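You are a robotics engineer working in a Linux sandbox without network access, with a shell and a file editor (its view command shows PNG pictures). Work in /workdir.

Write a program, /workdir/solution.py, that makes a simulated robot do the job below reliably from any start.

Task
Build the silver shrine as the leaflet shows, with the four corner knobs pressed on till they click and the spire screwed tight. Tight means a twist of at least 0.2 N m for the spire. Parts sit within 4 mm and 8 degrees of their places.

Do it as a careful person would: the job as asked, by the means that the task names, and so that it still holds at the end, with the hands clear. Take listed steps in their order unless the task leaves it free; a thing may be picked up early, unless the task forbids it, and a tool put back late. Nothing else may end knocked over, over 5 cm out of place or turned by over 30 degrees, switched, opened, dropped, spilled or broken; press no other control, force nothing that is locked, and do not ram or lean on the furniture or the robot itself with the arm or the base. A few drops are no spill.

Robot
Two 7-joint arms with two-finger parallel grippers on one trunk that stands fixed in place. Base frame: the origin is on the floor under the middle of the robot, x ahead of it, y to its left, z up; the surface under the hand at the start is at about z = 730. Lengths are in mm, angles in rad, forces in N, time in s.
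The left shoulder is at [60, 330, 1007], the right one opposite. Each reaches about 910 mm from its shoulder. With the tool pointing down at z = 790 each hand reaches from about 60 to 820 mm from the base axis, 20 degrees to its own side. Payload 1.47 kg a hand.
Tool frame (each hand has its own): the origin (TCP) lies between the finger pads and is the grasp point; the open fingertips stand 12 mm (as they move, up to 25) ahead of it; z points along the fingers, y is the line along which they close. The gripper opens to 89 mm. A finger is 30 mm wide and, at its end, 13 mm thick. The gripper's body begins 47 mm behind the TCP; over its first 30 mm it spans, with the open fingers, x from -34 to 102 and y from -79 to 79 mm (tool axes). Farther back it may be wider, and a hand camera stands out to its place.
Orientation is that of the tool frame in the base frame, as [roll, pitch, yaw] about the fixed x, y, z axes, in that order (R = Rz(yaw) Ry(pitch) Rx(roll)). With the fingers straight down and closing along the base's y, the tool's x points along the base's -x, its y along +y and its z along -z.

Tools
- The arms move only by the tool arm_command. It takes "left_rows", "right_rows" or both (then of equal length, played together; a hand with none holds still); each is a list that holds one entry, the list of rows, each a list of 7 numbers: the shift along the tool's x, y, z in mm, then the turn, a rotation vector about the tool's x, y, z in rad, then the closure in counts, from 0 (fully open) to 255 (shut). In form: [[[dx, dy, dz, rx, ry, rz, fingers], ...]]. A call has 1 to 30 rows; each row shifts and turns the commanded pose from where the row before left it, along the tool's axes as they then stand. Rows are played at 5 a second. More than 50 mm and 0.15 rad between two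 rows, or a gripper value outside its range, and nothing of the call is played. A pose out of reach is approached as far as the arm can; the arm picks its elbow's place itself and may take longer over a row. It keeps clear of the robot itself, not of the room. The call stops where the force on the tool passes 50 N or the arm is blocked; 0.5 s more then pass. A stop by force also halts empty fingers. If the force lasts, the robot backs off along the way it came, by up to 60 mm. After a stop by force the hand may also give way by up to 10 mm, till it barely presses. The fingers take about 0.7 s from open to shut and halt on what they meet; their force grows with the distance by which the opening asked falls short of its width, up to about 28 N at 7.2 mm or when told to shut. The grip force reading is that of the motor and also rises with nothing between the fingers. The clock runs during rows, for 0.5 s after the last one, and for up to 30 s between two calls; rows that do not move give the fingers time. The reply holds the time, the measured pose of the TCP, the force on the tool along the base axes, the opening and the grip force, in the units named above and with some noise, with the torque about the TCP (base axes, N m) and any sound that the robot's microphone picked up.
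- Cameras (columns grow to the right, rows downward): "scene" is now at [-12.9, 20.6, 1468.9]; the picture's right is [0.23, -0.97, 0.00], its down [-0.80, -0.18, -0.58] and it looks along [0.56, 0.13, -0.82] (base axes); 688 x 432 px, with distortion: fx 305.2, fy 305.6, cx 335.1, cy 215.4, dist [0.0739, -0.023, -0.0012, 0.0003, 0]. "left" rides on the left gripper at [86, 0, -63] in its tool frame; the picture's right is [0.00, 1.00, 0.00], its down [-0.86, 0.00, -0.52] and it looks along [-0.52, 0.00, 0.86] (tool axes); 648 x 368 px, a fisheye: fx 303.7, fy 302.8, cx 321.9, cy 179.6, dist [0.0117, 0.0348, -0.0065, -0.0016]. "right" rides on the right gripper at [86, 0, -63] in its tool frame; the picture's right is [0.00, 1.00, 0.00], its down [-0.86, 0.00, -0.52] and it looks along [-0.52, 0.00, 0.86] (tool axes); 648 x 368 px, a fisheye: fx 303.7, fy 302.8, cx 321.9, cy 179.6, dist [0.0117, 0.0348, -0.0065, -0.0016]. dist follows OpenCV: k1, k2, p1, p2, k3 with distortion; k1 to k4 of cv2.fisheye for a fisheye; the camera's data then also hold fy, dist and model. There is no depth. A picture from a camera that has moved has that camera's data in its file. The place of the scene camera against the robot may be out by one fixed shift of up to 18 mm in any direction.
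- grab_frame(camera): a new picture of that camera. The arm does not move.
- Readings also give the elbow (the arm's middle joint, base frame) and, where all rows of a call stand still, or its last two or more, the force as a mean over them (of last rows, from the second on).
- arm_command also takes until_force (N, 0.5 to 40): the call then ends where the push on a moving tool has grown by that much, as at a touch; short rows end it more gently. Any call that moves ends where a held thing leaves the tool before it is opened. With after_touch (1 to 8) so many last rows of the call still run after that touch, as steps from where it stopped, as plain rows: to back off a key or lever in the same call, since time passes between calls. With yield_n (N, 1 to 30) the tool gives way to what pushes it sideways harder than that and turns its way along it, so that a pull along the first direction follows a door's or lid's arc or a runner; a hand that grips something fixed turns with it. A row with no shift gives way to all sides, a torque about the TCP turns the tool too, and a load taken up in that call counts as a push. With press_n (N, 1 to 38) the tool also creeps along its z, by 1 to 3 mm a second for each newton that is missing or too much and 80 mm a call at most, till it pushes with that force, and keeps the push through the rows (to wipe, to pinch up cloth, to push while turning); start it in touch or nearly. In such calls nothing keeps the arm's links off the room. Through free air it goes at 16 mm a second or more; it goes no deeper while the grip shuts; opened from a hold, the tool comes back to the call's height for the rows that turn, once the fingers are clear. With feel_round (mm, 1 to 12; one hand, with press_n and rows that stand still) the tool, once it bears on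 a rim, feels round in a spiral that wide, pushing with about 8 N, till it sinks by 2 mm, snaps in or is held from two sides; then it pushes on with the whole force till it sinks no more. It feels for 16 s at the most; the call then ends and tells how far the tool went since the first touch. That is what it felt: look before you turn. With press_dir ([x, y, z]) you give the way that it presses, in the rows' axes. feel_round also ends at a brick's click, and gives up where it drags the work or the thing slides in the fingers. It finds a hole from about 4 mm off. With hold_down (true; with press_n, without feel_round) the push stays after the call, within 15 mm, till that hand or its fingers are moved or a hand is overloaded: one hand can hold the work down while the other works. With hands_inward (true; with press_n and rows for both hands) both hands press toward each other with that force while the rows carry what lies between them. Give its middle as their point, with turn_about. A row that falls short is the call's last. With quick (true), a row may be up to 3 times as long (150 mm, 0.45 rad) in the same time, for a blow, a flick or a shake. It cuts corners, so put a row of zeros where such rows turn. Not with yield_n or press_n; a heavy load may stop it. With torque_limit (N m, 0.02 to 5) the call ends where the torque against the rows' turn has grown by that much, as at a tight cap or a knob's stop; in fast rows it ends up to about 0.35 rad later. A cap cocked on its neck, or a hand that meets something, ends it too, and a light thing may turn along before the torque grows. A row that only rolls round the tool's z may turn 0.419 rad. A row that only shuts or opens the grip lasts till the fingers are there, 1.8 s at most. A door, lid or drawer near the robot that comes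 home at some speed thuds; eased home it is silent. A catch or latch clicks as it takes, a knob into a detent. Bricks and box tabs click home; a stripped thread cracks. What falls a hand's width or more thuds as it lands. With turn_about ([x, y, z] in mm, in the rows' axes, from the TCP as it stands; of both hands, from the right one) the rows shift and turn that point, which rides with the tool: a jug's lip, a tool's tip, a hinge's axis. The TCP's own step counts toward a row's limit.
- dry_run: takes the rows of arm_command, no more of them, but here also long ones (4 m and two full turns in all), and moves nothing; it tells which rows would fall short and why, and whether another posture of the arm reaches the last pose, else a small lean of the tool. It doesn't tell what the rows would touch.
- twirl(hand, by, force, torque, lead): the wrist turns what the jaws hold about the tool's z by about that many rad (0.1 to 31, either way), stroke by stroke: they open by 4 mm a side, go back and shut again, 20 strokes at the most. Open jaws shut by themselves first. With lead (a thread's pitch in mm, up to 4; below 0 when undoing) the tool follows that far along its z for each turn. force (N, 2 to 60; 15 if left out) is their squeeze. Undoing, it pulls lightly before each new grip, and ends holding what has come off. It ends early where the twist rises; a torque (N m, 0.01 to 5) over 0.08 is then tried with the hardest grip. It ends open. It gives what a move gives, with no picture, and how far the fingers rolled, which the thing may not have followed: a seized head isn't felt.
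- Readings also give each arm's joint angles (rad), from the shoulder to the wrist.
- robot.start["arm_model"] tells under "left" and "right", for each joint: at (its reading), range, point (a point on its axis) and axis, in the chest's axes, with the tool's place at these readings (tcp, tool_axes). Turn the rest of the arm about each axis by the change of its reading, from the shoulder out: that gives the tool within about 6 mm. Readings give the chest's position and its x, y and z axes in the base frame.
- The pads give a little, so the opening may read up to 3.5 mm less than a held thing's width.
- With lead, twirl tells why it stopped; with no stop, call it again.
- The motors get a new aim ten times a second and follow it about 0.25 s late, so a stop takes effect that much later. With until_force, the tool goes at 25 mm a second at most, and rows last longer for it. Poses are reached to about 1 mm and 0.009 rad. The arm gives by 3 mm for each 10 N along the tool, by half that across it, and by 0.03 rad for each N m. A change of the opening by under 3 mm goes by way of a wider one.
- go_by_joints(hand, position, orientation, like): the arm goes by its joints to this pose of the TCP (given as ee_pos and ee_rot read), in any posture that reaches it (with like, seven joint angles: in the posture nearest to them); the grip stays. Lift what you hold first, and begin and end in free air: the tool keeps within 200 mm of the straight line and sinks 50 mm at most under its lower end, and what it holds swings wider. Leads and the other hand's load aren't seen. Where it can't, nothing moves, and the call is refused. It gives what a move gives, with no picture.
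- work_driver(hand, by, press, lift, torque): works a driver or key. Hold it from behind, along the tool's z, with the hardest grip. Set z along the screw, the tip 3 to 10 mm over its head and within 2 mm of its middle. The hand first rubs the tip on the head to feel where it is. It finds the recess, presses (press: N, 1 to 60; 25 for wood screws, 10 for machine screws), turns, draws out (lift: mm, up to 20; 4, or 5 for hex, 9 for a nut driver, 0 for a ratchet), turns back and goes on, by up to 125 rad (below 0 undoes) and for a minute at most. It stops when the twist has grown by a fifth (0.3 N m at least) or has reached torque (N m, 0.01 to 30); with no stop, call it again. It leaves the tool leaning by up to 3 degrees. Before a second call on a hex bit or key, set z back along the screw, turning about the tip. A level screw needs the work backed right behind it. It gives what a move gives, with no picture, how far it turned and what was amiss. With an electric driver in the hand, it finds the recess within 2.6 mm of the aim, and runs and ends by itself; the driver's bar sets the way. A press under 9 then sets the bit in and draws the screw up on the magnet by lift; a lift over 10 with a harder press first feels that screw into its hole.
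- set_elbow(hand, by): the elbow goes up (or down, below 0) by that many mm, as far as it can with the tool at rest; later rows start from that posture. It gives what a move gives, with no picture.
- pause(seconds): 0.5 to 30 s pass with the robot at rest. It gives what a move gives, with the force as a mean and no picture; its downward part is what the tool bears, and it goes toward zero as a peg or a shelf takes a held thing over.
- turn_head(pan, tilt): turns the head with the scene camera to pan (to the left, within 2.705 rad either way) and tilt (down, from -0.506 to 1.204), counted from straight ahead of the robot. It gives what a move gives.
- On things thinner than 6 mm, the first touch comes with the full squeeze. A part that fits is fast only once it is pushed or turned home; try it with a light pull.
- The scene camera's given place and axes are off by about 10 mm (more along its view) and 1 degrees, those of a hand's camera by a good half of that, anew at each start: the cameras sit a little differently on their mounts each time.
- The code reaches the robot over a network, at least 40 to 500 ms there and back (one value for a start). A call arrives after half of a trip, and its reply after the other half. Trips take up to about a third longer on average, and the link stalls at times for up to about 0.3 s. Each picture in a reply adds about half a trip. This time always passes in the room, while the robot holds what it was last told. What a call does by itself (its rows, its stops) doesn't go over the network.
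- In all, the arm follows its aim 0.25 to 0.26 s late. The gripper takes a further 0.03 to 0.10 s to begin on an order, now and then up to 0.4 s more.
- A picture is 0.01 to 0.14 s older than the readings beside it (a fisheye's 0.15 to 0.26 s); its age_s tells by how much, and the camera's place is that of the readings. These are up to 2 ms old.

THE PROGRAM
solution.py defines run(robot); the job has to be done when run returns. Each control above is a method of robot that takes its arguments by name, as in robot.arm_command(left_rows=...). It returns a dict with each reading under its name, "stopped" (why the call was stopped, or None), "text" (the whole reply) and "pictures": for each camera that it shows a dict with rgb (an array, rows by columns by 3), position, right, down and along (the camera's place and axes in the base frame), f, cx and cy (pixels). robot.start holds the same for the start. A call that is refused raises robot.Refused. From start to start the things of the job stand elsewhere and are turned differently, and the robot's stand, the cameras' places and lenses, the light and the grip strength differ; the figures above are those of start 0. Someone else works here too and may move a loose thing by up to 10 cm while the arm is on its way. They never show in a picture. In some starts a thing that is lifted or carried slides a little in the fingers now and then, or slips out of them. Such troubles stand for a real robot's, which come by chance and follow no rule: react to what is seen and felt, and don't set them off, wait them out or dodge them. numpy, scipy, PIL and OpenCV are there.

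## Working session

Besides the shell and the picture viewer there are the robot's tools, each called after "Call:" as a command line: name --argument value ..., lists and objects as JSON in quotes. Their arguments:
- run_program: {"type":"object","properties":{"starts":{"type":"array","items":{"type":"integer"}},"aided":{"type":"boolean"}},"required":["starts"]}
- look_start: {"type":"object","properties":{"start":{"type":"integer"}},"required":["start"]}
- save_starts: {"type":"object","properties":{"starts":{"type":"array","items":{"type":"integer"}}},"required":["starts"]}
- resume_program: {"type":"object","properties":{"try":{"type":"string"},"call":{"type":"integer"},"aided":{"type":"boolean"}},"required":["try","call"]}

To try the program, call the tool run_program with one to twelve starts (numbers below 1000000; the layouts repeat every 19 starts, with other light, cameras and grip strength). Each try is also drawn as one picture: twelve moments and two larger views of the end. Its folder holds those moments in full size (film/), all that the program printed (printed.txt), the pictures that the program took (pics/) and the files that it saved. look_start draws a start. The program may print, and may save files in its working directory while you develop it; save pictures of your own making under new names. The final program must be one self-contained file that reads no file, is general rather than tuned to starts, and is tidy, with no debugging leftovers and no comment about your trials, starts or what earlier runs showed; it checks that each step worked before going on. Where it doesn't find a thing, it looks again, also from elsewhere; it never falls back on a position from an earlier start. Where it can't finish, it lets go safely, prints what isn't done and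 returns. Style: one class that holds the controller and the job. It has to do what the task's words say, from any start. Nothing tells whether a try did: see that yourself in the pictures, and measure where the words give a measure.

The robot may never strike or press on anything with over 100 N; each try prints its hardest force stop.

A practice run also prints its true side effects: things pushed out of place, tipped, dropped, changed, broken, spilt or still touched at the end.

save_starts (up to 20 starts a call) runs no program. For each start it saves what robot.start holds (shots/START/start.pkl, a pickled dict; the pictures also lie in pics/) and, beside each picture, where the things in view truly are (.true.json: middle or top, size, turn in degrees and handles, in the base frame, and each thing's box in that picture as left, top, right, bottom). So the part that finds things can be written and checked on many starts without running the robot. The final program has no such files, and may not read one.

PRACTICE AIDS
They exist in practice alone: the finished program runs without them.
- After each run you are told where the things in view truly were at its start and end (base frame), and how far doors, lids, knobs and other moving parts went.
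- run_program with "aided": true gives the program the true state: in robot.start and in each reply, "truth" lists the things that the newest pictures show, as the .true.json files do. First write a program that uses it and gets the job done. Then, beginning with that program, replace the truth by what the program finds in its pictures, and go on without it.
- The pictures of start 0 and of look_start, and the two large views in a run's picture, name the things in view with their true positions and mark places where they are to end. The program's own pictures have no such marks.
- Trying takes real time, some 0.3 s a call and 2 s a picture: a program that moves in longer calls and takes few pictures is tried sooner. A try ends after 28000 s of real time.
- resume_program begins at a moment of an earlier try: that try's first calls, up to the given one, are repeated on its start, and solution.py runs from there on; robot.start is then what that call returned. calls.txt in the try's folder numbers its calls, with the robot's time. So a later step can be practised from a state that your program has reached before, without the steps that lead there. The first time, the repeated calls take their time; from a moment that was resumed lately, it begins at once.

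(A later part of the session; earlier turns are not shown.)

```bash
cd /workdir; cat src/a_head.py
```

```text
"""Builds the silver shrine of the leaflet with both arms and their hand cameras.

Lengths are in mm and angles in rad. A pose is a 4 x 4 matrix. A thing's own
frame has its origin in the middle of the face that it stands on, z upward.
"""
import functools
import itertools
from collections import Counter
from types import SimpleNamespace as Record

import cv2
import numpy as np
from numpy.linalg import inv, norm
from scipy.optimize import linear_sum_assignment
from scipy.spatial.transform import Rotation

UP = np.array([0.0, 0.0, 1.0])
SIDE = {"left": 1, "right": -1}
OTHER = {"left": "right", "right": "left"}
TABLE_Z = 730.0
MAT_Z = 745.0
PLATFORM_HEIGHT = 36.0
TRAY_HALF = np.array([370, 185])
MAP_CORNER = np.array([50, -800])
MAP_SHAPE = (1000, 1650)
CAMERA = np.array([86.0, 0.0, -63.0])
GAZE = np.array([-0.5165, 0.0, 0.8563])
OVERHEAD = 0.54  # the pitch at which a hand's camera looks straight down
OPEN = 88.8
SPIRE_OPENING = 36
FINGER = ((9, 8, 0), (15, 42, 8), (24, 52, 42))  # thickness, from and to how far behind the tip
QUARTER = np.pi / 2
LEANS = (0, 0.2, -0.2, 0.4, -0.4, 0.65, -0.65, 0.9, -0.9, 1.15, -1.15, 1.36, -1.36, QUARTER, -QUARTER)
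MARGINS = ((12, 0), (7, 0.3), (4, 0.8), (2, 1.6), (0, 4))  # room around the hand, and its cost
LEVEL = (3, 3, 0.05, 0.001, 0.001, 0.04)  # how far a thing that stands level may shift and turn in a fit
# Tool poses over the platform: turn, pitch, height, shift ahead and aside.
CALIBRATION_POSES = ((2.4, 0, 210, 0, 0), (1.6, 0, 210, 90, 60), (0.8, 0.5, 210, -60, -60), (0, 0, 210, 90, -60),
                     (-0.8, 0.4, 210, 0, 60), (-1.6, 0, 210, 0, 0), (-2.4, 0, 210, 90, 0), (-2.4, 0, 125, 0, 0),
                     (-0.8, 0, 125, 20, 0), (0.8, 0, 125, 0, 0), (2.4, 0, 125, 20, 0))
TINTS = {"silver": (1, 0.98, 0.94), "gold": (1, 0.75, 0.26), "red": (1, 0.22, 0.27),
         "wood": (1, 0.8, 0.56), "blue": (0.5, 0.62, 1)}


# ---------------------------------------------------------------- geometry

def rot(vector):
    return cv2.Rodrigues(np.asarray(vector, float))[0]


def rotvec(matrix):
    return cv2.Rodrigues(np.array(matrix[:3, :3]))[0][:, 0]


def pose(position=(0, 0, 0), turn=0.0):
    """Pose from a position and a yaw angle, a rotation vector or a rotation matrix."""
    result = np.eye(4)
    turn = turn * UP if np.ndim(turn) == 0 else np.asarray(turn)
    result[:3, :3] = rot(turn) if turn.ndim == 1 else turn
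    result[:3, 3] = position
    return result


def twist(x):
    return pose(x[:3], x[3:6])


def apply(frame, points):
    return np.asarray(points, float) @ frame[:3, :3].T + frame[:3, 3]


def shifted(frame, vector):
    return pose(frame[:3, 3] + vector, frame[:3, :3])


def unit(vector):
    return vector / (norm(vector, axis=-1, keepdims=True) + 1e-12)


def bearing(vector):
    return np.arctan2(vector[1], vector[0])


def tilt(frame):
    return np.arccos(np.clip(frame[2, 2], -1, 1))


def near(first, second, distance, angle):
    return norm((first - second)[:3, 3]) < distance and norm(rotvec(inv(first) @ second)) < angle


def levelled(frame, z):
    return pose((*frame[:2, 3], z), bearing(frame[:, 0]))


def downward(position, heading, pitch=0.0):
    """Tool pose with the fingers down, the camera toward heading, pitched about the jaws' line."""
    return pose(position, rot(heading * UP) @ np.diag([1.0, -1, -1]) @ rot([0, pitch, 0]))


def fingertip(width):
    """How far the fingertips stand ahead of the TCP at this opening."""
    return np.sqrt(54.3 ** 2 - ((width - 18) / 2) ** 2) - 29.1


def around(count, first=0.0):
    return first + np.arange(count) * 2 * np.pi / count


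def ramp(x, low, high):
    return np.clip((x - low) / (high - low), 0, 1)


# ------------------------------------------------------------------ shapes

def rectangle(x, y, dx, dy, z=0.0):
    return np.array([(x + a * dx / 2, y + b * dy / 2, z)
                     for a, b in ((-1, -1), (1, -1), (1, 1), (-1, 1))])


def ring(x, y, radius, z=0.0, corners=20):
    angles = around(corners)
    return np.c_[x + radius * np.cos(angles), y + radius * np.sin(angles), np.full(corners, z)]


def box(x, y, dx, dy, low, high):
    return np.vstack([rectangle(x, y, dx, dy, low), rectangle(x, y, dx, dy, high)])


def turned(*profile):
    """Convex pieces of a round body, from (radius, height) pairs."""
    return [np.vstack([ring(0, 0, *a), ring(0, 0, *b)]) for a, b in zip(profile, profile[1:])]


def cut_out(*profile):
    """Convex pieces of an upright plate, from (half width, height) pairs."""
    return [np.vstack([rectangle(0, 0, 2 * a[0], 4, a[1]), rectangle(0, 0, 2 * b[0], 4, b[1])])
            for a, b in zip(profile, profile[1:]) if b[1] > a[1]]


def rims(*polygons):
    """Points and tangents along the rims of holes."""
    samples = []
    for polygon in polygons:
        for a, b in zip(polygon, np.roll(polygon, -1, 0)):
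            count = max(1, int(norm(b - a) / 2.5))
            samples += [np.r_[a + (b - a) * (i + 0.5) / count, unit(b - a)] for i in range(count)]
    return np.array(samples)


def shell(low, high, step):
    """Points on the faces of a box."""
    axes = [np.linspace(a, b, int(np.ceil((b - a) / step)) + 1) for a, b in zip(low, high)]
    points = np.stack(np.meshgrid(*axes), -1).reshape(-1, 3)
    return points[(np.isclose(points, low) | np.isclose(points, high)).any(1)]


def spread_out(points, count):
    """So many of the points, as far from each other as they can be."""
    chosen, distances = [], norm(points - points.mean(0), axis=1)
    for _ in range(count):
        chosen.append(points[distances.argmax()])
        distances = np.minimum(distances, norm(points - chosen[-1], axis=1))
    return np.array(chosen)


def finger_pieces(width):
    """The fingers and their links, in the tool frame."""
    tip = fingertip(width)
    return [box(0, side * (width + thick) / 2, 30, thick, tip - back, tip - front)
            for side in (-1, 1) for thick, back, front in FINGER]


def hand_boxes(narrow, wide):
    """Boxes (two corners, a sampling step) that the hand fills while its opening goes from narrow to wide."""
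    tip = fingertip(narrow)
    boxes = [((-34, -56, -77), (34, 56, -47), 6), ((-60, -60, -128), (40, 60, -77), 6),
             ((34, -25, -128), (106, 25, -47), 6), ((-55, -55, -260), (55, 55, -128), 12),
             ((-15, -wide / 2 - 34, -47), (15, wide / 2 + 34, min(tip - 52, -30)), 5)]
    for side, (thick, back, front) in itertools.product((-1, 1), FINGER):
        inner, outer = sorted((side * narrow / 2, side * (wide / 2 + thick)))
        boxes.append(((-15, inner, tip - back), (15, outer, tip - front), 3))
    return boxes


@functools.lru_cache(64)
def hand_points(narrow, wide):
    return np.vstack([shell(*b) for b in hand_boxes(narrow, wide)])


def in_hand(points, width, margin):
    """Whether any of these points, in a hand's tool frame, is within a margin of that hand."""
    return any(((points > np.array(low) - margin) & (points < np.array(high) + margin)).all(1).any()
               for low, high, _ in hand_boxes(width, min(width + 10, OPEN)))


def grip(width, height, lean, depth, headings, aside=0, cost=0.0, use="pass"):
    """A way to grip a part on its axis at a height, the fingertips reaching depth beyond it.

    Its use is to "mount" the part, to "stand" it elsewhere or to "pass" it to the other hand.
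    """
    local = downward(height * UP, 0, lean) @ pose((aside, 0, depth - fingertip(width)))
    return Record(width=width, height=height, lean=lean, cost=cost, use=use, headings=headings,
                  tools=np.array([pose(turn=heading) @ local for heading in headings]))


def grips(width, height, lowest, headings, leans=LEANS, cost=0.0, use="mount"):
    """The grips at a height of a part that keep the fingers above its height lowest."""
    room, found = height - lowest, []
    for lean, depth in itertools.product(leans, sorted({room, 10, 7.5, 5, 2.5})):
        most = (room - depth * np.cos(lean)) / abs(np.sin(lean)) if lean else 27 * (depth <= room)
        insets = {min(most, inset) for inset in ((15, 21, 26, 9, 4) if not lean or abs(lean) > 0.8 else (15, 9))}
        for inset in sorted(i for i in insets if i >= 3 and depth <= max(room, width / 2)):
            weakness = 1.5 * max(0, 1 - depth / max(room, 7.5 * abs(np.sin(lean)))) + abs(15 - inset) / 12
            found.append(grip(width, height, lean, depth, headings, np.copysign(1, lean) * (15 - inset),
                              cost + weakness, use))
    return found


def plate_grips(height, lowest, tab, ends=None):
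    """The grips of a plate: by its faces at the top or at the tab, across the tab, and across its ends.

    ends holds the plate's width and the height at which it has it.
    """
    found = grips(4, height, lowest, around(2))
    found += [grip(4, -4, lean, 9, around(2)) for lean in (np.pi, 2.6, -2.6, 2.1, -2.1)]
    spans = [((tab, -3), side * (QUARTER + more), -15 * side) for side in (-1, 1) for more in (0, 0.4, -0.4, 0.8, -0.8)]
    spans += itertools.product([ends] if ends else [], around(16, -np.pi), (-10, 0, 10))
    return found + [grip(*span, lean, depth, around(2, QUARTER), aside, 5 / depth + abs(aside) / 20)
                    for span, lean, aside in spans for depth in (9, 5, 1.3)]


def touching(point, heading, lean, opening=0):
    """The tool pose at which the lower edge of the fingertips bears on a point."""
    return downward(point, heading, lean) @ pose((15 * np.sign(lean), 0, -fingertip(opening)))


def approach(tool):
    """The steepest direction in which open fingers can leave a part."""
    return unit(UP - tool[2, 1] * tool[:3, 1])


def slant(tools):
    """A cost for how far tool poses are from pointing down."""
    angle = np.arccos(np.clip(-tools[..., 2, 2], -1, 1))
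    return np.where(angle < 1.8, 3 * angle + angle ** 2, np.inf)


def mismatch(shape, turn):
    """A cost for mounting a part turned by this much about its axis."""
    return np.where(np.cos(turn * shape.turns) < 0.999, np.inf, 0.4 * (shape.turns == 2) * (np.cos(turn) < 0))


def kind(skins, turns=0, holds=(), entry=0.0, slack=5.0, holes=None, unseen=(), solid=None, reversible=False):
    """Describes a kind of thing.

    skins: its convex pieces by material; turns: how many turns about z look
    alike (0 if round); holds: its grips; entry: how far it sinks from first
    touch to its seat; slack: how far above its seat the hand may stop, as the
    thing slides in the fingers; holes: rims that show in pictures; unseen:
    pieces that only count as obstacles; solid: pieces that stand for the whole
    thing as an obstacle; reversible: whether it is the same upside down.
    """
    pieces = solid or [p for skin in skins.values() for p in skin] + list(unseen)
    corners = np.vstack(pieces)
    low, high = corners.min(0), corners.max(0)
    points = np.vstack([shell(p.min(0), p.max(0), 12) for p in pieces]) if turns else corners[::2]
    return Record(skins=skins, turns=turns, grips=holds, entry=entry, slack=slack, holes=holes, pieces=pieces,
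                  points=points, middle=(low + high) / 2, size=high - low, material=next(iter(skins)),
                  stands=low[2] == 0, reversible=reversible)


def attitudes(shape):
    """Turns that cover the ways in which a loose part may lie."""
    count = int(np.clip(0.4 * shape.size.max(), 16, 48))
    if shape.turns == 2 and not shape.stands:
        return [pose(turn=yaw) @ pose(turn=(lean, 0, 0)) @ pose(turn=(0, spin, 0))
                for lean, yaws in zip(np.linspace(0, QUARTER, 6), (np.arange(12) * np.pi / 12,
                                                                  *map(around, (20, 18, 14, 8, 1))))
                for yaw in yaws for spin in around(count)]
    leanings = [(lean, 0) for lean in np.linspace(0, np.pi, 21 if shape.turns else 9)]
    if shape.turns == 2:
        leanings = list(itertools.product((0, 0.25), around(count) / 2))
    return [pose(turn=yaw) @ pose(turn=(lean, 0, 0)) @ pose(turn=spin) for lean, spin in leanings
            for yaw in around(max(1, int(count * np.sin(lean))))]


BALL = unit(shell((-1, -1, -1), (1, 1, 1), 0.5))
CORNERS = [(-75, 52), (75, 52), (-75, -52), (75, -52)]
LEAFLET_LEAN = pose(turn=(-0.5, 0, 0))
KINDS = {
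    "trunk": kind({"none": [box(60, 330, 150, 150, 0, 1060), box(60, -330, 150, 150, 0, 1060),
                            box(0, 0, 110, 180, 0, 1500)]}),
    "tray": kind(
        {"blue": [rectangle(0, 0, 728, 358)],
         "wood": [box(45, 130, 80, 26, 0, 20), box(-215, 80, 40, 40, 0, 16), box(-53, 105, 28, 86, 0, 14),
                  box(237.5, 120, 205, 32, 0, 20), box(240, 20, 200, 24, 0, 20),
                  box(240, -60, 200, 24, 0, 19)]},
        turns=1, unseen=[box(0, 0, 740, 370, -15, 0), box(-605, 0, 400, 900, -15, 17),
                         box(-645, 0, 400, 900, -15, 80)]),
    "leaflet": kind(
        {"silver": [apply(LEAFLET_LEAN, box(0, 0, 424, 0, 0, 320))]}, turns=1,
        solid=[apply(LEAFLET_LEAN, box(0, 0, 424, 4, z, z + 8)) for z in range(0, 320, 8)]),
    "platform": kind(
        {"silver": [box(0, 0, 190, 150, -24, 0)]}, turns=1,
        holes=rims(rectangle(0, 0, 190, 150), *[rectangle(x, y, 13.4, 13.4) for x, y in CORNERS],
                   rectangle(-75, 0, 7.4, 33.2), rectangle(75, 0, 7.4, 33.2), rectangle(0, 52, 53.2, 7.4),
                   ring(0, 8, 7.6), ring(-36, -42, 5.9), ring(36, -42, 5.9)),
        unseen=[box(0, -86, 70, 22, -36, -12)]),
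    "arch": kind(
        {"red": cut_out((48, 3), (48, 42), (45, 58), (34, 73), (15, 84)),
         "silver": cut_out((25, -15), (25, 0), (52, 0), (52, 42), (49, 48), (49.5, 56), (47, 61), (40.5, 66),
                           (39, 72), (35, 77), (26, 81), (21, 86), (16, 88), (0, 90))},
        turns=2, entry=15, holds=plate_grips(62, 50, 50)),
    "seat": kind(
        {"gold": turned((6, -12), (6, 0), (26.5, 0), (26.5, 3), (23.5, 12.5), (26.2, 17), (28, 26))},
        entry=12, holes=rims(ring(0, 0, 23.3, 26)),
        holds=grips(56, 14, 2, around(24)) + [grip(53, 1.5, lean, 9, around(24)) for lean in (np.pi, 2.6, -2.6)]),
    "cushion": kind(
        {"red": turned((19.7, 0), (22.5, 3), (22.5, 14.5), (19.7, 18))}, reversible=True,
        entry=6, slack=3, holds=grips(45, 13.5, 8.5, around(24)) + grips(45, 11, 1.5, around(24), use="stand")),
    "vase": kind(
        {"silver": turned((4, -10), (4, 0), (8.5, 0), (9, 3), (11, 11), (10, 19), (6, 23), (9.5, 31))},
        entry=10, holds=grips(21, 11, 3, around(24)) + grips(20.5, 17, 2, around(24), LEANS[5:], 0.5)
        + [grip(width, z, -QUARTER, 7, around(24), 12) for width, z in ((18, 1.5), (20.5, 7.5))]),
    "railing": kind(
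        {"silver": cut_out((15, -14), (15, 0), (39, 0), (39, 26), (35, 29))},
        turns=2, entry=14, holds=plate_grips(18, 8, 30, (78, 13))),
    "pillar": kind(
        {"silver": [box(0, 0, 10, 10, -15, 0), box(0, 0, 19, 19, 0, 13), box(0, 0, 19, 19, 97, 105)]
         + turned((8, 13), (10, 20), (10, 26), (7, 33), (7, 88), (9, 97)),
         "gold": turned((2.75, 105), (2.75, 125))},
        turns=4, entry=15,
        holds=grips(19, 101, 88, around(4), LEANS[:7])
        + [grip(14, 62, lean, depth, around(4), use="mount") for lean, depth in ((QUARTER, 7), (1.36, 5), (-1.36, 5))]
        + [grip(width, z, lean, depth, around(24), cost=abs(z - 55) / 30 + (depth < 7))
           for width, z in ((19, -2), (20, 23), (14, 48), (14, 60), (14, 73), (19, 110))
           for lean, depth in ((-QUARTER, 7), (QUARTER, 7), (-1.1, 7), (-2.05, 7), (-1.1, 1), (2.05, 1))]),
    "canopy": kind(
        {"silver": [box(0, 0, 180, 134, 0, 12)], "gold": turned((3, 36), (3, 86))},
        turns=2, entry=20, holds=grips(48, 28, 19, around(24), LEANS[:7]),
        holes=rims(rectangle(0, 0, 180, 134, 12), *[ring(x, y, 4, 12, 12) for x, y in CORNERS],
                   rectangle(0, -52, 33.2, 7.4, 12), rectangle(0, 52, 33.2, 7.4, 12)),
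        unseen=turned((30, 12), (24, 18), (24, 36))),
    "knob": kind(
        {"gold": turned((9, 0), (9, 11.5), (5.5, 12.5), (8.2, 17), (4.3, 21.5), (0, 30))},
        entry=8, slack=3.5,
        holds=grips(18, 7, 2, around(24)) + grips(16.4, 17, 13, around(24), cost=1, use="stand")),
    "gable": kind(
        {"gold": cut_out((15, -12), (15, 0), (40, 0), (40, 7), (32, 12), (27.5, 19), (18, 22), (0, 37))},
        turns=2, entry=12, holds=plate_grips(21, 12, 30, (80, 3.5))),
    "dome": kind(
        {"silver": turned((23.5, 0), (23.5, 3), (26.5, 6), (28.5, 12), (27.4, 18), (24.5, 23), (19, 30),
                          (11.5, 36), (11.5, 42))},
        entry=50,
        holds=grips(56, 12, 4, around(24)) + [grip(56, 12, lean, 8, around(24)) for lean in (np.pi, -2.5, -2.0)]),
    "spire": kind(
        {"gold": turned((12.8, 0), (12.8, 13), (7.5, 14.5), (10.5, 17), (11.5, 21), (10.5, 24),
                        (7, 27.5), (4, 31), (3, 37), (0, 42.5))},
        entry=2, slack=12,
        holds=[grip(25.5, 7, 0, 5, around(24), use="mount")] + grips(25.5, 9, 1.5, around(24), use="stand")
        + grips(23, 21, 16, around(24), cost=1, use="stand")),
}

# Where parts stand in the tray's racks, and how many lie loose.
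RACKS = {
    "arch": [pose((45, 130, 20))],
    "seat": [pose((-215, 80, 16))],
    "vase": [pose((-53, y, 14)) for y in (78, 132)],
    "railing": [pose((x, -60, 19)) for x in (185, 295)],
    "pillar": [pose((x, 120, 20)) for x in (155, 210, 265, 320)],
    "gable": [pose((x, 20, 20)) for x in (185, 295)],
}
LOOSE = {"canopy": 1, "cushion": 1, "dome": 1, "spire": 1, "knob": 4}

# The leaflet's steps: the kind of part, the thing that it goes on and its places there.
STEPS = [
    ("arch", "platform", [pose((0, 52, 0))]),
    ("seat", "platform", [pose((0, 8, 0))]),
    ("cushion", "platform", [pose((0, 8, 20))]),
    ("vase", "platform", [pose((x, -42, 0)) for x in (-36, 36)]),
    ("railing", "platform", [pose((x, 0, 0), np.pi / 2) for x in (-75, 75)]),
    ("pillar", "platform", [pose((x, y, 0)) for x, y in CORNERS]),
    ("canopy", "platform", [pose((0, 0, 105))]),
    ("knob", "canopy", [pose((x, y, 12)) for x, y in CORNERS]),
    ("gable", "canopy", [pose((0, y, 12)) for y in (52, -52)]),
    ("dome", "canopy", [pose((0, 0, 36))]),
    ("spire", "canopy", [pose((0, 0, 84))]),
]


# ---------------------------------------------------------------- pictures

def project(lens, points):
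    """Pixels of points given in a fisheye camera's frame."""
    fx, fy, cx, cy, k1, k2, k3, k4 = lens.tolist()
    x, y, z = np.moveaxis(points, -1, 0)
    radius = np.sqrt(x * x + y * y) + 1e-9
    angle = np.arctan2(radius, z)
    t = np.minimum(angle * angle, 2.5)
    scale = angle * (1 + t * (k1 + t * (k2 + t * (k3 + t * k4)))) / radius
    return np.stack([fx * scale * x + cx, fy * scale * y + cy], -1)


def sample(image, pixels):
    """Values of an 8-bit image, from 0 to 1, at a two-dimensional array of pixels."""
    return cv2.remap(image, pixels.astype(np.float32), None, cv2.INTER_LINEAR) / np.float32(255)


def read_picture(picture, hand):
    """Turns a hand camera's picture into masks of the materials and of what the fingers leave clear."""
    smooth = cv2.GaussianBlur(picture["rgb"].astype(np.float32), (0, 0), 0.6)
    logs, bright = np.log(smooth + 2), smooth.max(-1)
    red, blue = logs[..., 0] - logs[..., 1], logs[..., 2] - logs[..., 1]
    mat = (blue > 0.3) & (red < 0) & (bright > 35)
    if mat.sum() > 2000:
        red = red - np.clip(np.median(red[mat]) + 0.24, -0.15, 0.15)
        blue = blue - np.clip(np.median(blue[mat]) - 0.48, -0.15, 0.15)
    dark = (bright < 52) & (abs(blue) < 0.3) & (abs(red) < 0.25)
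    dark[:170] = False
    labels = cv2.connectedComponents(cv2.morphologyEx(np.uint8(dark), cv2.MORPH_OPEN, np.ones((5, 5))))[1]
    rows, columns = np.indices(dark.shape)
    hidden = (labels > 0) & np.isin(labels, labels[-4])
    hidden |= np.hypot(columns - picture["cx"], rows - picture["cy"]) > 330
    masks = {"clear": 1 - cv2.dilate(np.uint8(hidden), np.ones((5, 5))),
             "blue": ramp(blue - red, 0.25, 0.5),
             "wood": ramp(red - blue, 0.0, 0.4),
             "gold": ramp(-blue, 0.55, 0.8) * ramp(red, 0.7, 0.5),
             "red": ramp(red, 0.6, 0.9),
             "silver": ramp(abs(red - blue - 0.07), 0.4, 0.22) * ramp(bright, 25, 50),
             "glare": ramp(smooth[..., :2].min(-1), 215, 235)}
    u, _, vt = np.linalg.svd(np.array([picture["right"], picture["down"], picture["along"]], float).T)
    return Record(hand=hand, rgb=np.ascontiguousarray(picture["rgb"], np.uint8),
                  masks={name: np.uint8(255 * mask) for name, mask in masks.items()},
                  edges={}, given=pose(picture["position"], u @ vt),
                  lens=np.array([picture["f"], picture["fy"], picture["cx"], picture["cy"],
                                 *picture["dist"][:4]]))


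def outline(pieces, seen):
    """Points and tangents of the outline of convex pieces whose pose before the camera is seen."""
    facing = pose(turn=np.cross(unit(apply(seen, pieces[0].mean(0))), UP)) @ seen
    samples, sides = [], []
    for piece in pieces:
        local = apply(facing, piece)
        flat = 300 * local[:, :2] / np.maximum(local[:, 2:], 5)
        i = cv2.convexHull(np.float32(flat), returnPoints=False)[:, 0]
        j = np.append(i[1:], i[0])
        edge, run = flat[j] - flat[i], piece[j] - piece[i]
        length = norm(edge, axis=1) + 1e-9
        normal = edge[:, ::-1] * (1, -1) / length[:, None]
        sides.append(np.column_stack([normal, -(normal * flat[i]).sum(1)]))
        ends = np.cumsum(length)
        along = np.arange(1.25, ends[-1], max(2.5, ends[-1] / 800))
        k = np.searchsorted(ends, along)
        share = (1 - (ends[k] - along) / length[k])[:, None]
        samples.append(np.column_stack([piece[i][k] + share * run[k], unit(run)[k],
                                        flat[i][k] + share * edge[k] + 0.4 * normal[k], np.ones(len(k))]))
    samples = np.vstack(samples)
    firsts = np.cumsum([0] + [len(s) for s in sides[:-1]])
    outside = np.maximum.reduceat(samples[:, 6:] @ np.vstack(sides).T, firsts, axis=1).min(1) > 0
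    return samples[outside, :6]


def crossings(view, seen, samples):
    """The pixels of an outline's samples, and its tangents and outward normals there."""
    pixels = project(view.lens, apply(seen, samples[:, :3]))
    tangent = unit(project(view.lens, apply(seen, samples[:, :3] + 0.1 * samples[:, 3:])) - pixels)
    return pixels, tangent, tangent[:, ::-1] * (1, -1)


def find_edges(view, seen, samples, material, spread):
    """Looks across each sample for the picture's edge.

    Returns the samples' pixels and normals, and each edge's offset, strength and visibility.
    """
    pixels, tangent, normal = crossings(view, seen, samples)
    steps = 0.5 * np.arange(-int(5 * spread) - 5, int(5 * spread) + 6)
    at = pixels[:, None] + normal[:, None] * steps[:, None]
    colour = sum(sample(view.rgb, at + k * tangent[:, None]) for k in (-1, 0, 1)) / 3
    change = colour[:, 4:-2] - colour[:, 2:-4] + 0.3 * (colour[:, 5:-1] - colour[:, 1:-5])
    gate = 0.3
    if material:
        tint = unit(np.array(TINTS[material]))
        change = change - 0.7 * (change @ tint)[..., None] * tint
        mask = sample(view.masks[material], at)
        if material == "gold":
            mask = np.maximum(mask, sample(view.masks["glare"], at))
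        gate = 0.12 + np.clip(mask[:, :-6] - mask[:, 6:], 0, 1)
    change, steps = norm(change, axis=-1), steps[3:-3]
    strength = gate * change / (change + 0.15 * colour.mean((1, 2))[:, None] + 0.016)
    strength[:, 1:-1] *= (change[:, 1:-1] >= change[:, :-2]) & (change[:, 1:-1] > change[:, 2:])
    strength[:, [0, -1]] = 0
    best = np.clip((strength * np.exp(-0.5 * (steps / spread) ** 2)).argmax(1), 1, len(steps) - 2)
    each = np.arange(len(best))
    before, peak, after = (change[each, best + k] for k in (-1, 0, 1))
    offset = steps[best] + 0.25 * np.clip((before - after) / np.minimum(before - 2 * peak + after, -1e-9), -1, 1)
    return pixels, normal, offset, strength[each, best], sample(view.masks["clear"], at).min(1) > 0.9


def edge_maps(view, material):
    """For each of 16 outward directions, how near each pixel is to an edge of the material."""
    if material in view.edges:
        return view.edges[material]
    colour = cv2.GaussianBlur(view.rgb.astype(np.float32) / 255, (0, 0), 0.9)
    mask = np.maximum(view.masks[material], view.masks["glare"] * (material == "gold"))
    grid = np.stack(np.indices(mask.shape)[::-1], -1)
    tint = unit(np.float32(TINTS[material]))
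    slopes = [cv2.Sobel(colour, -1, dx, 1 - dx) / 5 for dx in (1, 0)]
    slopes = [slope - 0.7 * (slope @ tint)[..., None] * tint for slope in slopes]
    maps = []
    for normal in np.float32(ring(0, 0, 1, corners=16)[:, :2]):
        change = norm(slopes[0] * normal[0] + slopes[1] * normal[1], axis=-1)
        inside, outside = sample(mask, grid - 2 * normal), sample(mask, grid + 2 * normal)
        gate = 0.3 * inside + 0.7 * np.maximum(inside - outside, 0)
        strength = gate * change / (change + 0.15 * colour.mean(-1) + 0.016)
        maps.append(cv2.blur(cv2.dilate(strength, np.ones((3, 3))), (3, 3)))
    view.edges[material] = np.uint8(250 * np.array(maps))
    return view.edges[material]


def match(edges, lens, spots, points, normals):
    """How well an outline, put at each spot before the camera, lies on the edge maps of its normals' directions."""
    pixels = project(lens, np.moveaxis(np.float32(spots.T)[..., None] + np.float32(points.T)[:, None], 0, -1))
    count, height, width = edges.shape
    pixels[..., 1] = pixels[..., 1].clip(0, height - 1) + np.rint(normals * count / (2 * np.pi)) % count * height
    return sample(edges.reshape(-1, width), pixels).mean(1) if len(points) else np.zeros(len(spots))


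def changes(view, earlier):
    """A mask of what differs from an earlier view that was taken from almost the same pose."""
    grid = np.stack(np.indices(view.rgb.shape[:2])[::-1], -1)
    flat = (grid - view.lens[2:4]) / view.lens[:2]
    angle = norm(flat, axis=-1, keepdims=True)
    points = 280 * np.concatenate([unit(flat) * np.sin(angle), np.cos(angle)], -1)
    grid = grid + project(view.lens, apply(inv(earlier.given) @ view.given, points)) - project(view.lens, points)
    old, new = (np.log(cv2.GaussianBlur(image, (0, 0), 1) + 0.08)
                for image in (sample(earlier.rgb, grid), view.rgb / np.float32(255)))
    change = ramp(norm(new - old - np.median(new - old, (0, 1)), axis=-1), 0.18, 0.4)
    change = np.uint8(255 * change * sample(earlier.masks["clear"], grid))
    return cv2.morphologyEx(change, cv2.MORPH_OPEN, np.ones((4, 4)))


def cell_of(points):
    cells = np.clip(np.rint(points[..., :2] - MAP_CORNER).astype(int), 0, np.array(MAP_SHAPE) - 1)
    return cells[..., 0], cells[..., 1]


def heights(relief, points):
    """The relief's height under each point."""
    return relief[cell_of(points)]


def resting(relief, spots, points):
    """The spots, raised or lowered till a body with these points about each rests on the relief."""
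    rows, columns = cell_of(spots)
    cells = (rows * MAP_SHAPE[1] + columns)[:, None] + np.rint(points[:, :2]).astype(int) @ (MAP_SHAPE[1], 1)
    return np.c_[spots[:, :2], (relief.take(cells, mode="clip") - np.float32(points[:, 2])).max(1)]


def above(relief, points):
    return (points[:, 2] > heights(relief, points)).all()


def in_sight(relief, points, eye):
    """Which points the relief leaves in sight of the eye."""
    rays = points[:, None] + unit(eye - points)[:, None] * np.arange(3, 180, 3.0)[:, None]
    return (rays[..., 2] > heights(relief, rays) - 1.5).all(1)


def widened(relief, margin):
    square = round(0.45 * margin)
    return cv2.dilate(cv2.dilate(relief, np.ones((2 * square + 1,) * 2)),
                      cv2.getStructuringElement(cv2.MORPH_CROSS, (3, 3)), iterations=margin - square)
```

```bash
cd /workdir; cat src/b_move.py src/c_see.py
```

```text
class ShrineBuilder:
    """Moves the arms, keeps a model of the table from the hand cameras and builds the shrine."""

    def __init__(self, robot):
        self.robot = robot
        self.state = dict(robot.start)
        self.arms = robot.start["arm_model"]
        self.chest = pose(robot.start["chest position"], np.array(robot.start["chest axes"]).T)
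        self.opening = {hand: OPEN for hand in SIDE}
        self.mounts = {hand: np.eye(4) for hand in SIDE}
        self.offsets = {hand: np.zeros(3) for hand in SIDE}
        self.held = {hand: None for hand in SIDE}
        self.parked = {hand: False for hand in SIDE}
        self.calibrated = False
        self.tight = False
        self.clicks = 0
        self.attempts = Counter()
        self.things = []
        self.postures = {}
        self.snags = []
        self.recent = []
        self.blanks = []

    # ------------------------------------------------------------------ arms

    def command(self, tool, **arguments):
        """Calls one of the robot's tools and notes what it tells; returns why it stopped, if it did."""
        try:
            reply = getattr(self.robot, tool)(**arguments)
        except self.robot.Refused:
            if tool != "pause":
                self.command("pause", seconds=0.5)
            raise
        self.state.update(reply)
        heard, stopped = str(reply.get("heard")), reply.get("stopped")
        self.clicks += heard.count("snap") - heard.count("pop")
        for hand, part in self.held.items():
            if part and f"({hand} hand): the held thing left" in str(stopped):
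                part.slipped = True
        return stopped

    def tcp(self, hand):
        return pose(self.state[hand + "_ee_pos"] + self.offsets[hand],
                    Rotation.from_euler("xyz", self.state[hand + "_ee_rot"]).as_matrix())

    def joints(self, hand):
        return np.array(self.state[hand + "_joint angles"])

    def width(self, hand):
        return self.state[hand + "_width"]

    def shoulder(self, hand):
        return apply(self.chest, self.arms[hand]["point"][0])

    def nearest(self, point):
        return min(SIDE, key=lambda hand: norm(point - self.shoulder(hand)))

    def outward(self, hand, point):
        """The heading from the shoulder toward a point."""
        return bearing(point - self.shoulder(hand))

    def forward(self, hand, angles):
        """The tool's pose, and a point on and the axis of each joint, at these angles."""
        arm = self.arms[hand]
        turn, shift, points, axes = self.chest[:3, :3], self.chest[:3, 3], [], []
        for point, axis, angle in zip(np.array(arm["point"]), unit(np.array(arm["axis"])), angles - arm["at"]):
            points.append(turn @ point + shift)
            axes.append(turn @ axis)
            turn = turn @ rot(axis * angle)
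            shift = points[-1] - turn @ point
        return pose(turn @ arm["tcp"] + shift, turn @ np.array(arm["tool_axes"]).T), np.array(points), np.array(axes)

    def posture(self, hand, goal):
        """Joint angles, with the elbow up, that reach a tool pose; None if there are none."""
        wrist = apply(goal, (0, 0, -250))
        if norm(wrist - self.shoulder(hand)) > 740:
            return None
        low, high = np.array(self.arms[hand]["range"]).T
        outward = self.outward(hand, wrist)
        roll = (outward - bearing(goal[:, 1]) + np.pi / 2) % (2 * np.pi) - np.pi
        angles = np.array([-SIDE[hand] * outward, 0, 0, 1.9, 0, 1.2, -SIDE[hand] * np.clip(roll, -2.7, 2.7)])
        upright = np.array([0, 0, 0.02, 0, 0, 0, 0])
        for _ in range(30):
            tool, points, axes = self.forward(hand, angles)
            error = np.concatenate([(goal - tool)[:3, 3] / 200, rotvec(goal[:3, :3] @ tool[:3, :3].T)])
            excess = angles - np.clip(angles, low + 0.3, high - 0.3)
            system = np.vstack([np.cross(axes, tool[:3, 3] - points).T / 200, axes.T,
                                np.diag(upright), 0.1 * np.diag(excess != 0), 0.02 * np.eye(7)])
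            wanted = np.concatenate([error, -upright * angles, -0.1 * excess, np.zeros(7)])
            step = np.linalg.solve(system.T @ system, system.T @ wanted)
            angles = angles + step * min(1, 0.4 / (abs(step).max() + 1e-12))
            if abs(step).max() < 3e-3:
                break
        inside = (angles > low + 0.12).all() and (angles < high - 0.12).all() and angles[3] > 0.45
        return angles if inside and norm(error) < 0.008 else None

    def arm_points(self, hand, angles):
        """Points around the wrist and the forearm."""
        points = self.forward(hand, angles)[1]
        middles = np.array([points[4], points[6], (points[3] + points[4]) / 2, points[3]])
        return (middles[:, None] + 65 * BALL).reshape(-1, 3)

    def row(self, hand, motion=(0, 0, 0, 0, 0, 0)):
        return [*map(float, motion), float(np.clip((OPEN - self.opening[hand]) / 0.349, 0, 255))]

    def play(self, hand, rows, **options):
        self.parked[hand] = False
        for first in range(0, len(rows), 30):
            stopped = self.command("arm_command", **{hand + "_rows": [rows[first:first + 30]]}, **options)
            if stopped:
                return stopped
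        return None

    def line(self, hand, goal, step=35, **options):
        """Moves the tool straight to a pose; returns why it stopped short, if it did."""
        now = self.tcp(hand)
        shift, turn = (goal - now)[:3, 3], rotvec(inv(now) @ goal)
        count = int(np.ceil(max(1, norm(shift) / step, norm(turn) / 0.14)))
        return self.play(hand, [self.row(hand, np.r_[shift @ now[:3, :3] @ rot(turn * i / count), turn] / count)
                                for i in range(count)], **options)

    def trim(self, hand, goal, tolerance=0.5):
        """Takes out what a move has left between the tool and its goal; False if much of it stays."""
        for _ in range(4):
            if near(self.tcp(hand), goal, tolerance, 0.008) or self.line(hand, goal, until_force=8):
                break
        return near(self.tcp(hand), goal, 3, 0.05)

    def jaws(self, hand, opening):
        self.opening[hand] = min(opening, OPEN)
        self.play(hand, [self.row(hand)])
        self.command("pause", seconds=0.5)

    def holds(self, hand):
        """Whether the fingers are still on the part that they took."""
        part = self.held[hand]
        return self.width(hand) > 2 and not (part.slipped and abs(self.width(hand) - part.width) > 2.5)

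    def body(self, hand):
        """Points on the hand and on what it holds, in the tool frame."""
        part = self.held[hand]
        points = hand_points(self.width(hand) if part else 18, min(self.width(hand), OPEN))[::3]
        return np.vstack([points, apply(part.hold, part.kind.points)]) if part else points

    def raised(self, hand, frame, level):
        """The pose at that height above a frame, drawn toward the shoulder as far as reach needs."""
        inward = unit((self.shoulder(hand) - frame[:3, 3]) * (1, 1, 0))
        for pull in range(0, 180, 20):
            higher = shifted(frame, pull * inward + (level - frame[2, 3]) * UP)
            angles = self.posture(hand, higher)
            if angles is not None:
                return higher, angles
        return None, None

    def route(self, hand, goal):
        """The lowest way to a goal that goes up, across by the joints and down; None if none is clear."""
        now, body, relief = self.tcp(hand), self.body(hand), self.relief()
        wide, close = np.maximum(widened(relief, 20) + 22, MAT_Z + 48), widened(relief, 1)
        for level in max(now[2, 3], goal[2, 3]) + np.arange(0, 330, 30):
            out, first = (now, self.joints(hand)) if level < now[2, 3] + 1 else self.raised(hand, now, level)
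            back, last = self.raised(hand, goal, level)
            if out is None or back is None:
                continue
            across = [first + share * (last - first) for share in np.linspace(0, 1, 25)]
            slanted = [shifted(a, share * (b - a)[:3, 3]) for a, b in ((now, out), (goal, back))
                       for share in np.linspace(0.1, 1, 10) if norm((b - a)[:2, 3]) > 1]
            if (all(above(wide, apply(self.forward(hand, angles)[0], body)) for angles in across)
                    and all(above(relief, self.arm_points(hand, angles)) for angles in across)
                    and all(above(close, apply(frame, body)) for frame in slanted)):
                return out, back, last
        return None

    def travel(self, hand, goal):
        """Takes the hand from free air to a pose in free air, clear of all known things."""
        for detour in (None, self.middle_pose(hand), self.rest_pose(hand)):
            if detour is not None:
                self.follow(hand, detour)
            if self.follow(hand, goal):
                return
        self.snags.append((hand, goal))
        raise RuntimeError(f"the {hand} hand finds no way")

    def follow(self, hand, goal):
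        way = self.route(hand, goal)
        if way is None:
            return False
        out, back, angles = way
        stopped = norm((out - self.tcp(hand))[:3, 3]) > 2 and self.line(hand, out)
        if not stopped:
            self.parked[hand] = False
            try:
                stopped = self.command("go_by_joints", hand=hand, like=angles.tolist(),
                                       position=(back[:3, 3] - self.offsets[hand]).tolist(),
                                       orientation=Rotation.from_matrix(back[:3, :3]).as_euler("xyz").tolist())
            except self.robot.Refused:
                return False
        if not stopped and norm((goal - back)[:3, 3]) > 2:
            stopped = self.line(hand, goal, step=20)
        if stopped:
            raise RuntimeError(f"the {hand} hand was stopped on its way: {stopped}")
        if self.held[hand] and not self.holds(hand):
            raise RuntimeError(f"the {self.held[hand].name} slipped out")
        return True

    def rest_pose(self, hand):
        return downward((330, SIDE[hand] * 500, 1100), -SIDE[hand] * np.pi / 2)

    def middle_pose(self, hand):
        return downward((430, SIDE[hand] * 250, 1140), 0)

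    def park(self, hand):
        if not self.parked[hand]:
            self.travel(hand, self.rest_pose(hand))
            self.parked[hand] = True

    # ------------------------------------------------------------- the model

    def add(self, name, where, state, carrier=None):
        thing = Record(name=name, kind=KINDS[name], pose=where, state=state, carrier=carrier)
        self.things.append(thing)
        return thing

    def named(self, name, *states):
        return [t for t in self.things if t.name == name and (not states or t.state in states)]

    def update(self, thing, where):
        """Gives a thing a new pose; what it carries goes along."""
        change = where @ inv(thing.pose)
        thing.pose = where
        for other in self.things:
            if other.carrier is thing:
                self.update(other, change @ other.pose)

    def centre(self, thing):
        return apply(thing.pose, thing.kind.middle)

    def deck(self):
        """The plate that is uppermost on the shrine."""
        return (self.named("canopy", "mounted") or [self.platform])[0]

    def relief(self, *without):
        """Height map of the table with all known things on it but these."""
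        relief = np.full(MAP_SHAPE, TABLE_Z, np.float32)
        pieces = [apply(t.pose, piece) for t in self.things for piece in t.kind.pieces
                  if t.state not in ("held", "lost") and not any(t is w for w in without)]
        for piece in sorted(pieces, key=lambda p: p[:, 2].max()):
            corners = np.int32(np.rint(16 * (piece[:, :2] - MAP_CORNER)[:, ::-1]))
            cv2.fillConvexPoly(relief, cv2.convexHull(corners), float(piece[:, 2].max()), shift=4)
        return relief

    # ---------------------------------------------------------------- seeing

    def eye(self, view):
        """The camera's true pose for a picture."""
        return shifted(view.given, self.offsets[view.hand]) @ self.mounts[view.hand]

    def masked(self, view, pieces, grow):
        """A copy of a view in which these pieces, given in the base frame, count as not seen."""
        cover, before = np.zeros(view.rgb.shape[:2], np.uint8), inv(self.eye(view))
        for piece in pieces:
            points = apply(before, (piece[:, None] + piece[None, ::max(1, len(piece) // 8)]).reshape(-1, 3) / 2)
            points = np.vstack([points, apply(before, piece)])
            if points[:, 2].max() > 0:
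                cv2.fillConvexPoly(cover, cv2.convexHull(np.int32(project(view.lens, points))), 255)
        clear = np.minimum(view.masks["clear"], 255 - cv2.dilate(cover, np.ones((2 * grow + 1,) * 2)))
        return Record(**{**vars(view), "masks": {**view.masks, "clear": clear}})

    def votes(self, views, material, points):
        """For a two-dimensional array of points, the share of the views that show the material there."""
        total, count = 0, 0
        for view in views:
            pixels = project(view.lens, np.float32(apply(inv(self.eye(view)), points)))
            clear = sample(view.masks["clear"], pixels)
            total, count = total + clear * sample(view.masks[material], pixels), count + clear
        return np.float32(total / np.maximum(count, 1.5))

    def fit(self, shape, views, seen_by, sigma, spreads, relief=None):
        """Fits the numbers x so that the shape, at seen_by(x, view), lies on the pictures' edges.

        sigma is how far each number is expected to be from zero, spreads how
        many pixels from the shape an edge is looked for in each round.
        """
        count, sigma = len(sigma), np.array(sigma, float)
        x = np.zeros(count + len(views))
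        for spread in spreads:
            rows, total = [np.zeros((0, len(x) + 3))], 0
            for index, view in enumerate(views):
                seen = seen_by(x[:count] * sigma, view)
                nudged = np.array([seen_by((x[:count] + 1e-3 * e) * sigma, view) for e in np.eye(count)])
                parts = [(material, outline(pieces, seen)) for material, pieces in shape.skins.items()]
                if shape.holes is not None and spread < 4:
                    parts.append((None, shape.holes))
                for material, samples in parts:
                    total += len(samples)
                    if relief is not None:
                        eye = self.eye(view)
                        samples = samples[in_sight(relief, apply(eye @ seen, samples[:, :3]), eye[:3, 3])]
                    if not len(samples):
                        continue
                    pixels, normal, offset, strength, visible = find_edges(view, seen, samples, material, spread)
                    moved = samples[:, :3] @ nudged[:, :3, :3].transpose(0, 2, 1) + nudged[:, None, :3, 3]
                    slopes = np.zeros((len(samples), len(x)))
                    slopes[:, :count] = 1e3 * ((project(view.lens, moved) - pixels) * normal).sum(-1).T
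                    slopes[:, count + index] = 0.7 if material else 0
                    offset = offset - slopes[:, count:] @ x[count:]
                    rows.append(np.column_stack([slopes, offset, strength, np.full(len(offset), index)])[visible])
            rows = np.vstack(rows)
            slopes, (offset, strength, source) = rows[:, :-3], rows[:, -3:].T
            step = np.zeros(len(x))
            for _ in range(5):
                weight = strength / (1 + ((offset - slopes @ step) / (0.4 * spread)) ** 2)
                normal_matrix = slopes.T @ (slopes * weight[:, None]) + np.eye(len(x))
                step = np.linalg.solve(normal_matrix, slopes.T @ (weight * offset) - x)
            x += step
        support = strength * np.exp(-0.5 * ((offset - slopes @ step) / 0.8) ** 2)
        return Record(x=x[:count] * sigma, score=support.sum() / max(len(support), 0.3 * total, 1),
                      scores=[support[source == i].mean() if (source == i).sum() > 20 else np.nan
                              for i in range(len(views))])

    def refine(self, shape, guess, views, sigma, spreads=(6, 4, 2.5, 1.5, 1.2), relief=None, axes=np.eye(4)):
        """Fits a pose near the guess; sigma holds the shifts along and the turns about the axes."""
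        pivot = pose(apply(guess, shape.middle), axes[:3, :3])
        local = inv(pivot) @ guess
        before = {id(view): inv(self.eye(view)) @ pivot for view in views}
        result = self.fit(shape, views, lambda x, view: before[id(view)] @ twist(x) @ local, sigma, spreads, relief)
        result.pose = pivot @ twist(result.x) @ local
        return result

    def best_views(self, views, point, count, relief=None):
        """The views that show a point from nearest and from the most different sides."""
        offers = []
        for view in views:
            eye = self.eye(view)
            circle = project(view.lens, apply(inv(eye), point + ring(0, 0, 15)))
            if sample(view.masks["clear"], circle[None]).mean() > 0.8 and (
                    relief is None or in_sight(relief, point[None], eye[:3, 3])[0]):
                offers.append((view, eye[:3, 3] - point))
        chosen = []
        while offers and len(chosen) < count:
            worth = [min([norm(unit(ray) - unit(c[1])) for c in chosen] + [0.6]) / norm(ray) for _, ray in offers]
            chosen.append(offers.pop(np.argmax(worth)))
        return [view for view, _ in chosen]

    def scan(self, name, views, z, allowed=lambda point: True):
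        """Poses, the likeliest first, where a map at height z shows the kind's main rectangle."""
        shape, step = KINDS[name], 5
        corner = shape.skins[shape.material][0].max(0)
        x, y = np.mgrid[150:850:step, -550:700:step]
        votes = self.votes(views, shape.material, np.stack([x, y, np.full(x.shape, z)], -1))
        reach = int(norm(corner[:2]) + 20) // step
        u, v = step * np.mgrid[-reach:reach + 1, -reach:reach + 1]
        yaws, responses = np.arange(0, np.pi, 12 / norm(corner)), []
        for yaw in yaws:
            beyond = np.maximum(abs(u * np.cos(yaw) + v * np.sin(yaw)) - corner[0],
                                abs(v * np.cos(yaw) - u * np.sin(yaw)) - corner[1])
            inner, outer = beyond < 0, (beyond > 5) & (beyond < 22)
            responses.append(cv2.filter2D(votes, -1, np.float32(inner / inner.sum() - outer / outer.sum()),
                                          borderType=cv2.BORDER_CONSTANT))
        response, yaw = np.max(responses, 0), yaws[np.argmax(responses, 0)]
        peaks = np.argwhere((response == cv2.dilate(response, np.ones((21, 21)))) & (response > 0.25))
        peaks = [(i, j) for i, j in peaks if allowed(np.array([x[i, j], y[i, j], z]))]
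        return [pose((x[i, j], y[i, j], z - corner[2]), yaw[i, j] + flip)
                for i, j in sorted(peaks, key=lambda p: -response[p[0], p[1]])[:3]
                for flip in (0, np.pi)[:3 - shape.turns]]

    def spots(self, shape, views, mask, known):
        """Points, the likeliest first, where the views' masks agree on a lump that is none of the known pieces."""
        step = 3
        x, y = np.meshgrid(*[np.arange(m - r, m + r, step) for m, r in zip(self.tray.pose[:2, 3], (260, 500))],
                           indexing="ij")
        floor, size = heights(self.relief(), np.stack([x, y], -1)), min(np.median(shape.size), 45) / step
        floor = cv2.erode(floor, np.ones((3, 3)))
        views = [self.masked(view, known, 3) for view in views]
        levels, responses = np.arange(TABLE_Z + 8, self.deck().pose[2, 3] + 80, 7), []
        for z in levels:
            votes = self.votes(views, mask, np.stack([x, y, np.full(x.shape, z)], -1))
            lump = cv2.GaussianBlur(votes, (0, 0), size / 4) - 0.7 * cv2.GaussianBlur(votes, (0, 0), size)
            responses.append(lump * (z > floor + 1) * (z < floor + max(36, 0.7 * shape.size.max())))
        response, z = np.max(responses, 0), levels[np.argmax(responses, 0)]
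        response = np.float32(response * (response > 0.12))
        if shape.size.max() > 60:
            response = cv2.GaussianBlur(response ** 4, (0, 0), shape.size.max() / (5 * step)) ** 0.25
        peaks = np.argwhere((response == cv2.dilate(response, np.ones((7, 7)))) & (response > 0.05))
        points = [np.array([x[i, j], y[i, j], z[i, j]]) for i, j in sorted(peaks, key=lambda p: -response[p[0], p[1]])]
        return sorted(points, key=lambda point: sum(norm((point - blank)[:2]) < 25 for blank in self.blanks))

    def recognise(self, shape, point, reach, views, relief):
        """Poses, the likeliest first, in which a part that rests near a point matches the pictures' edges."""
        grid = np.mgrid[-reach:reach:3.0, -reach:reach:3.0, :1].reshape(3, -1).T
        grid = point + grid[norm(grid, axis=1) < reach]
        maps = [edge_maps(view, shape.material) * (view.masks["clear"] > 0) for view in views]
        befores, props, outlines, offers = [inv(self.eye(view)) for view in views], spread_out(shape.points, 40), {}, []
        for attitude in attitudes(shape):
            centred, stencils = attitude @ pose(-shape.middle), []
            for view, before in zip(views, befores):
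                seen = before @ shifted(centred, point)
                side = tuple(np.rint(5 * unit(seen[:3, 3] @ seen[:3, :3] + shape.middle)))
                if side not in outlines:
                    samples = outline(shape.skins[shape.material], seen)
                    outlines[side] = samples[::len(samples) // 48 + 1]
                stencils.append((apply(centred, outlines[side][:, :3]) @ before[:3, :3].T,
                                 bearing(crossings(view, seen, outlines[side])[2].T)))
            spots = resting(relief, grid, apply(centred, props))
            for stride, keep in ((3, 30), (1, 1)):
                score = sum(match(edges, view.lens, apply(before, spots), points[::stride], normals[::stride])
                            for edges, view, before, (points, normals) in zip(maps, views, befores, stencils))
                spots = spots[np.argsort(-score)[:keep]]
            offers.append((score.max(), shifted(centred, spots[0])))
        return [where for _, where in sorted(offers, key=lambda offer: -offer[0])]

    def fit_with_mounts(self, shape, guess, views, spreads, apart=0.0):
        """Fits a level thing's place with the errors of the cameras' mounts and of the arms against each other."""
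        def errors(x, hand):
            return SIDE[hand] * np.r_[x[4:6], 0], self.mounts[hand] @ twist(x[6:12] if hand == "left" else x[12:])

        def seen_by(x, view):
            offset, mount = errors(x, view.hand)
            return inv(shifted(view.given, offset) @ mount) @ guess @ pose(x[:3], x[3])

        sigma = [10, 10, 0.1, 0.05, apart, apart] + 2 * [5, 5, 5, 0.006, 0.006, 0.006]
        result = self.fit(shape, views, seen_by, sigma, spreads)
        result.pose = guess @ pose(result.x[:3], result.x[3])
        result.offsets, result.mounts = ({hand: errors(result.x, hand)[i] for hand in SIDE} for i in (0, 1))
        return result
```

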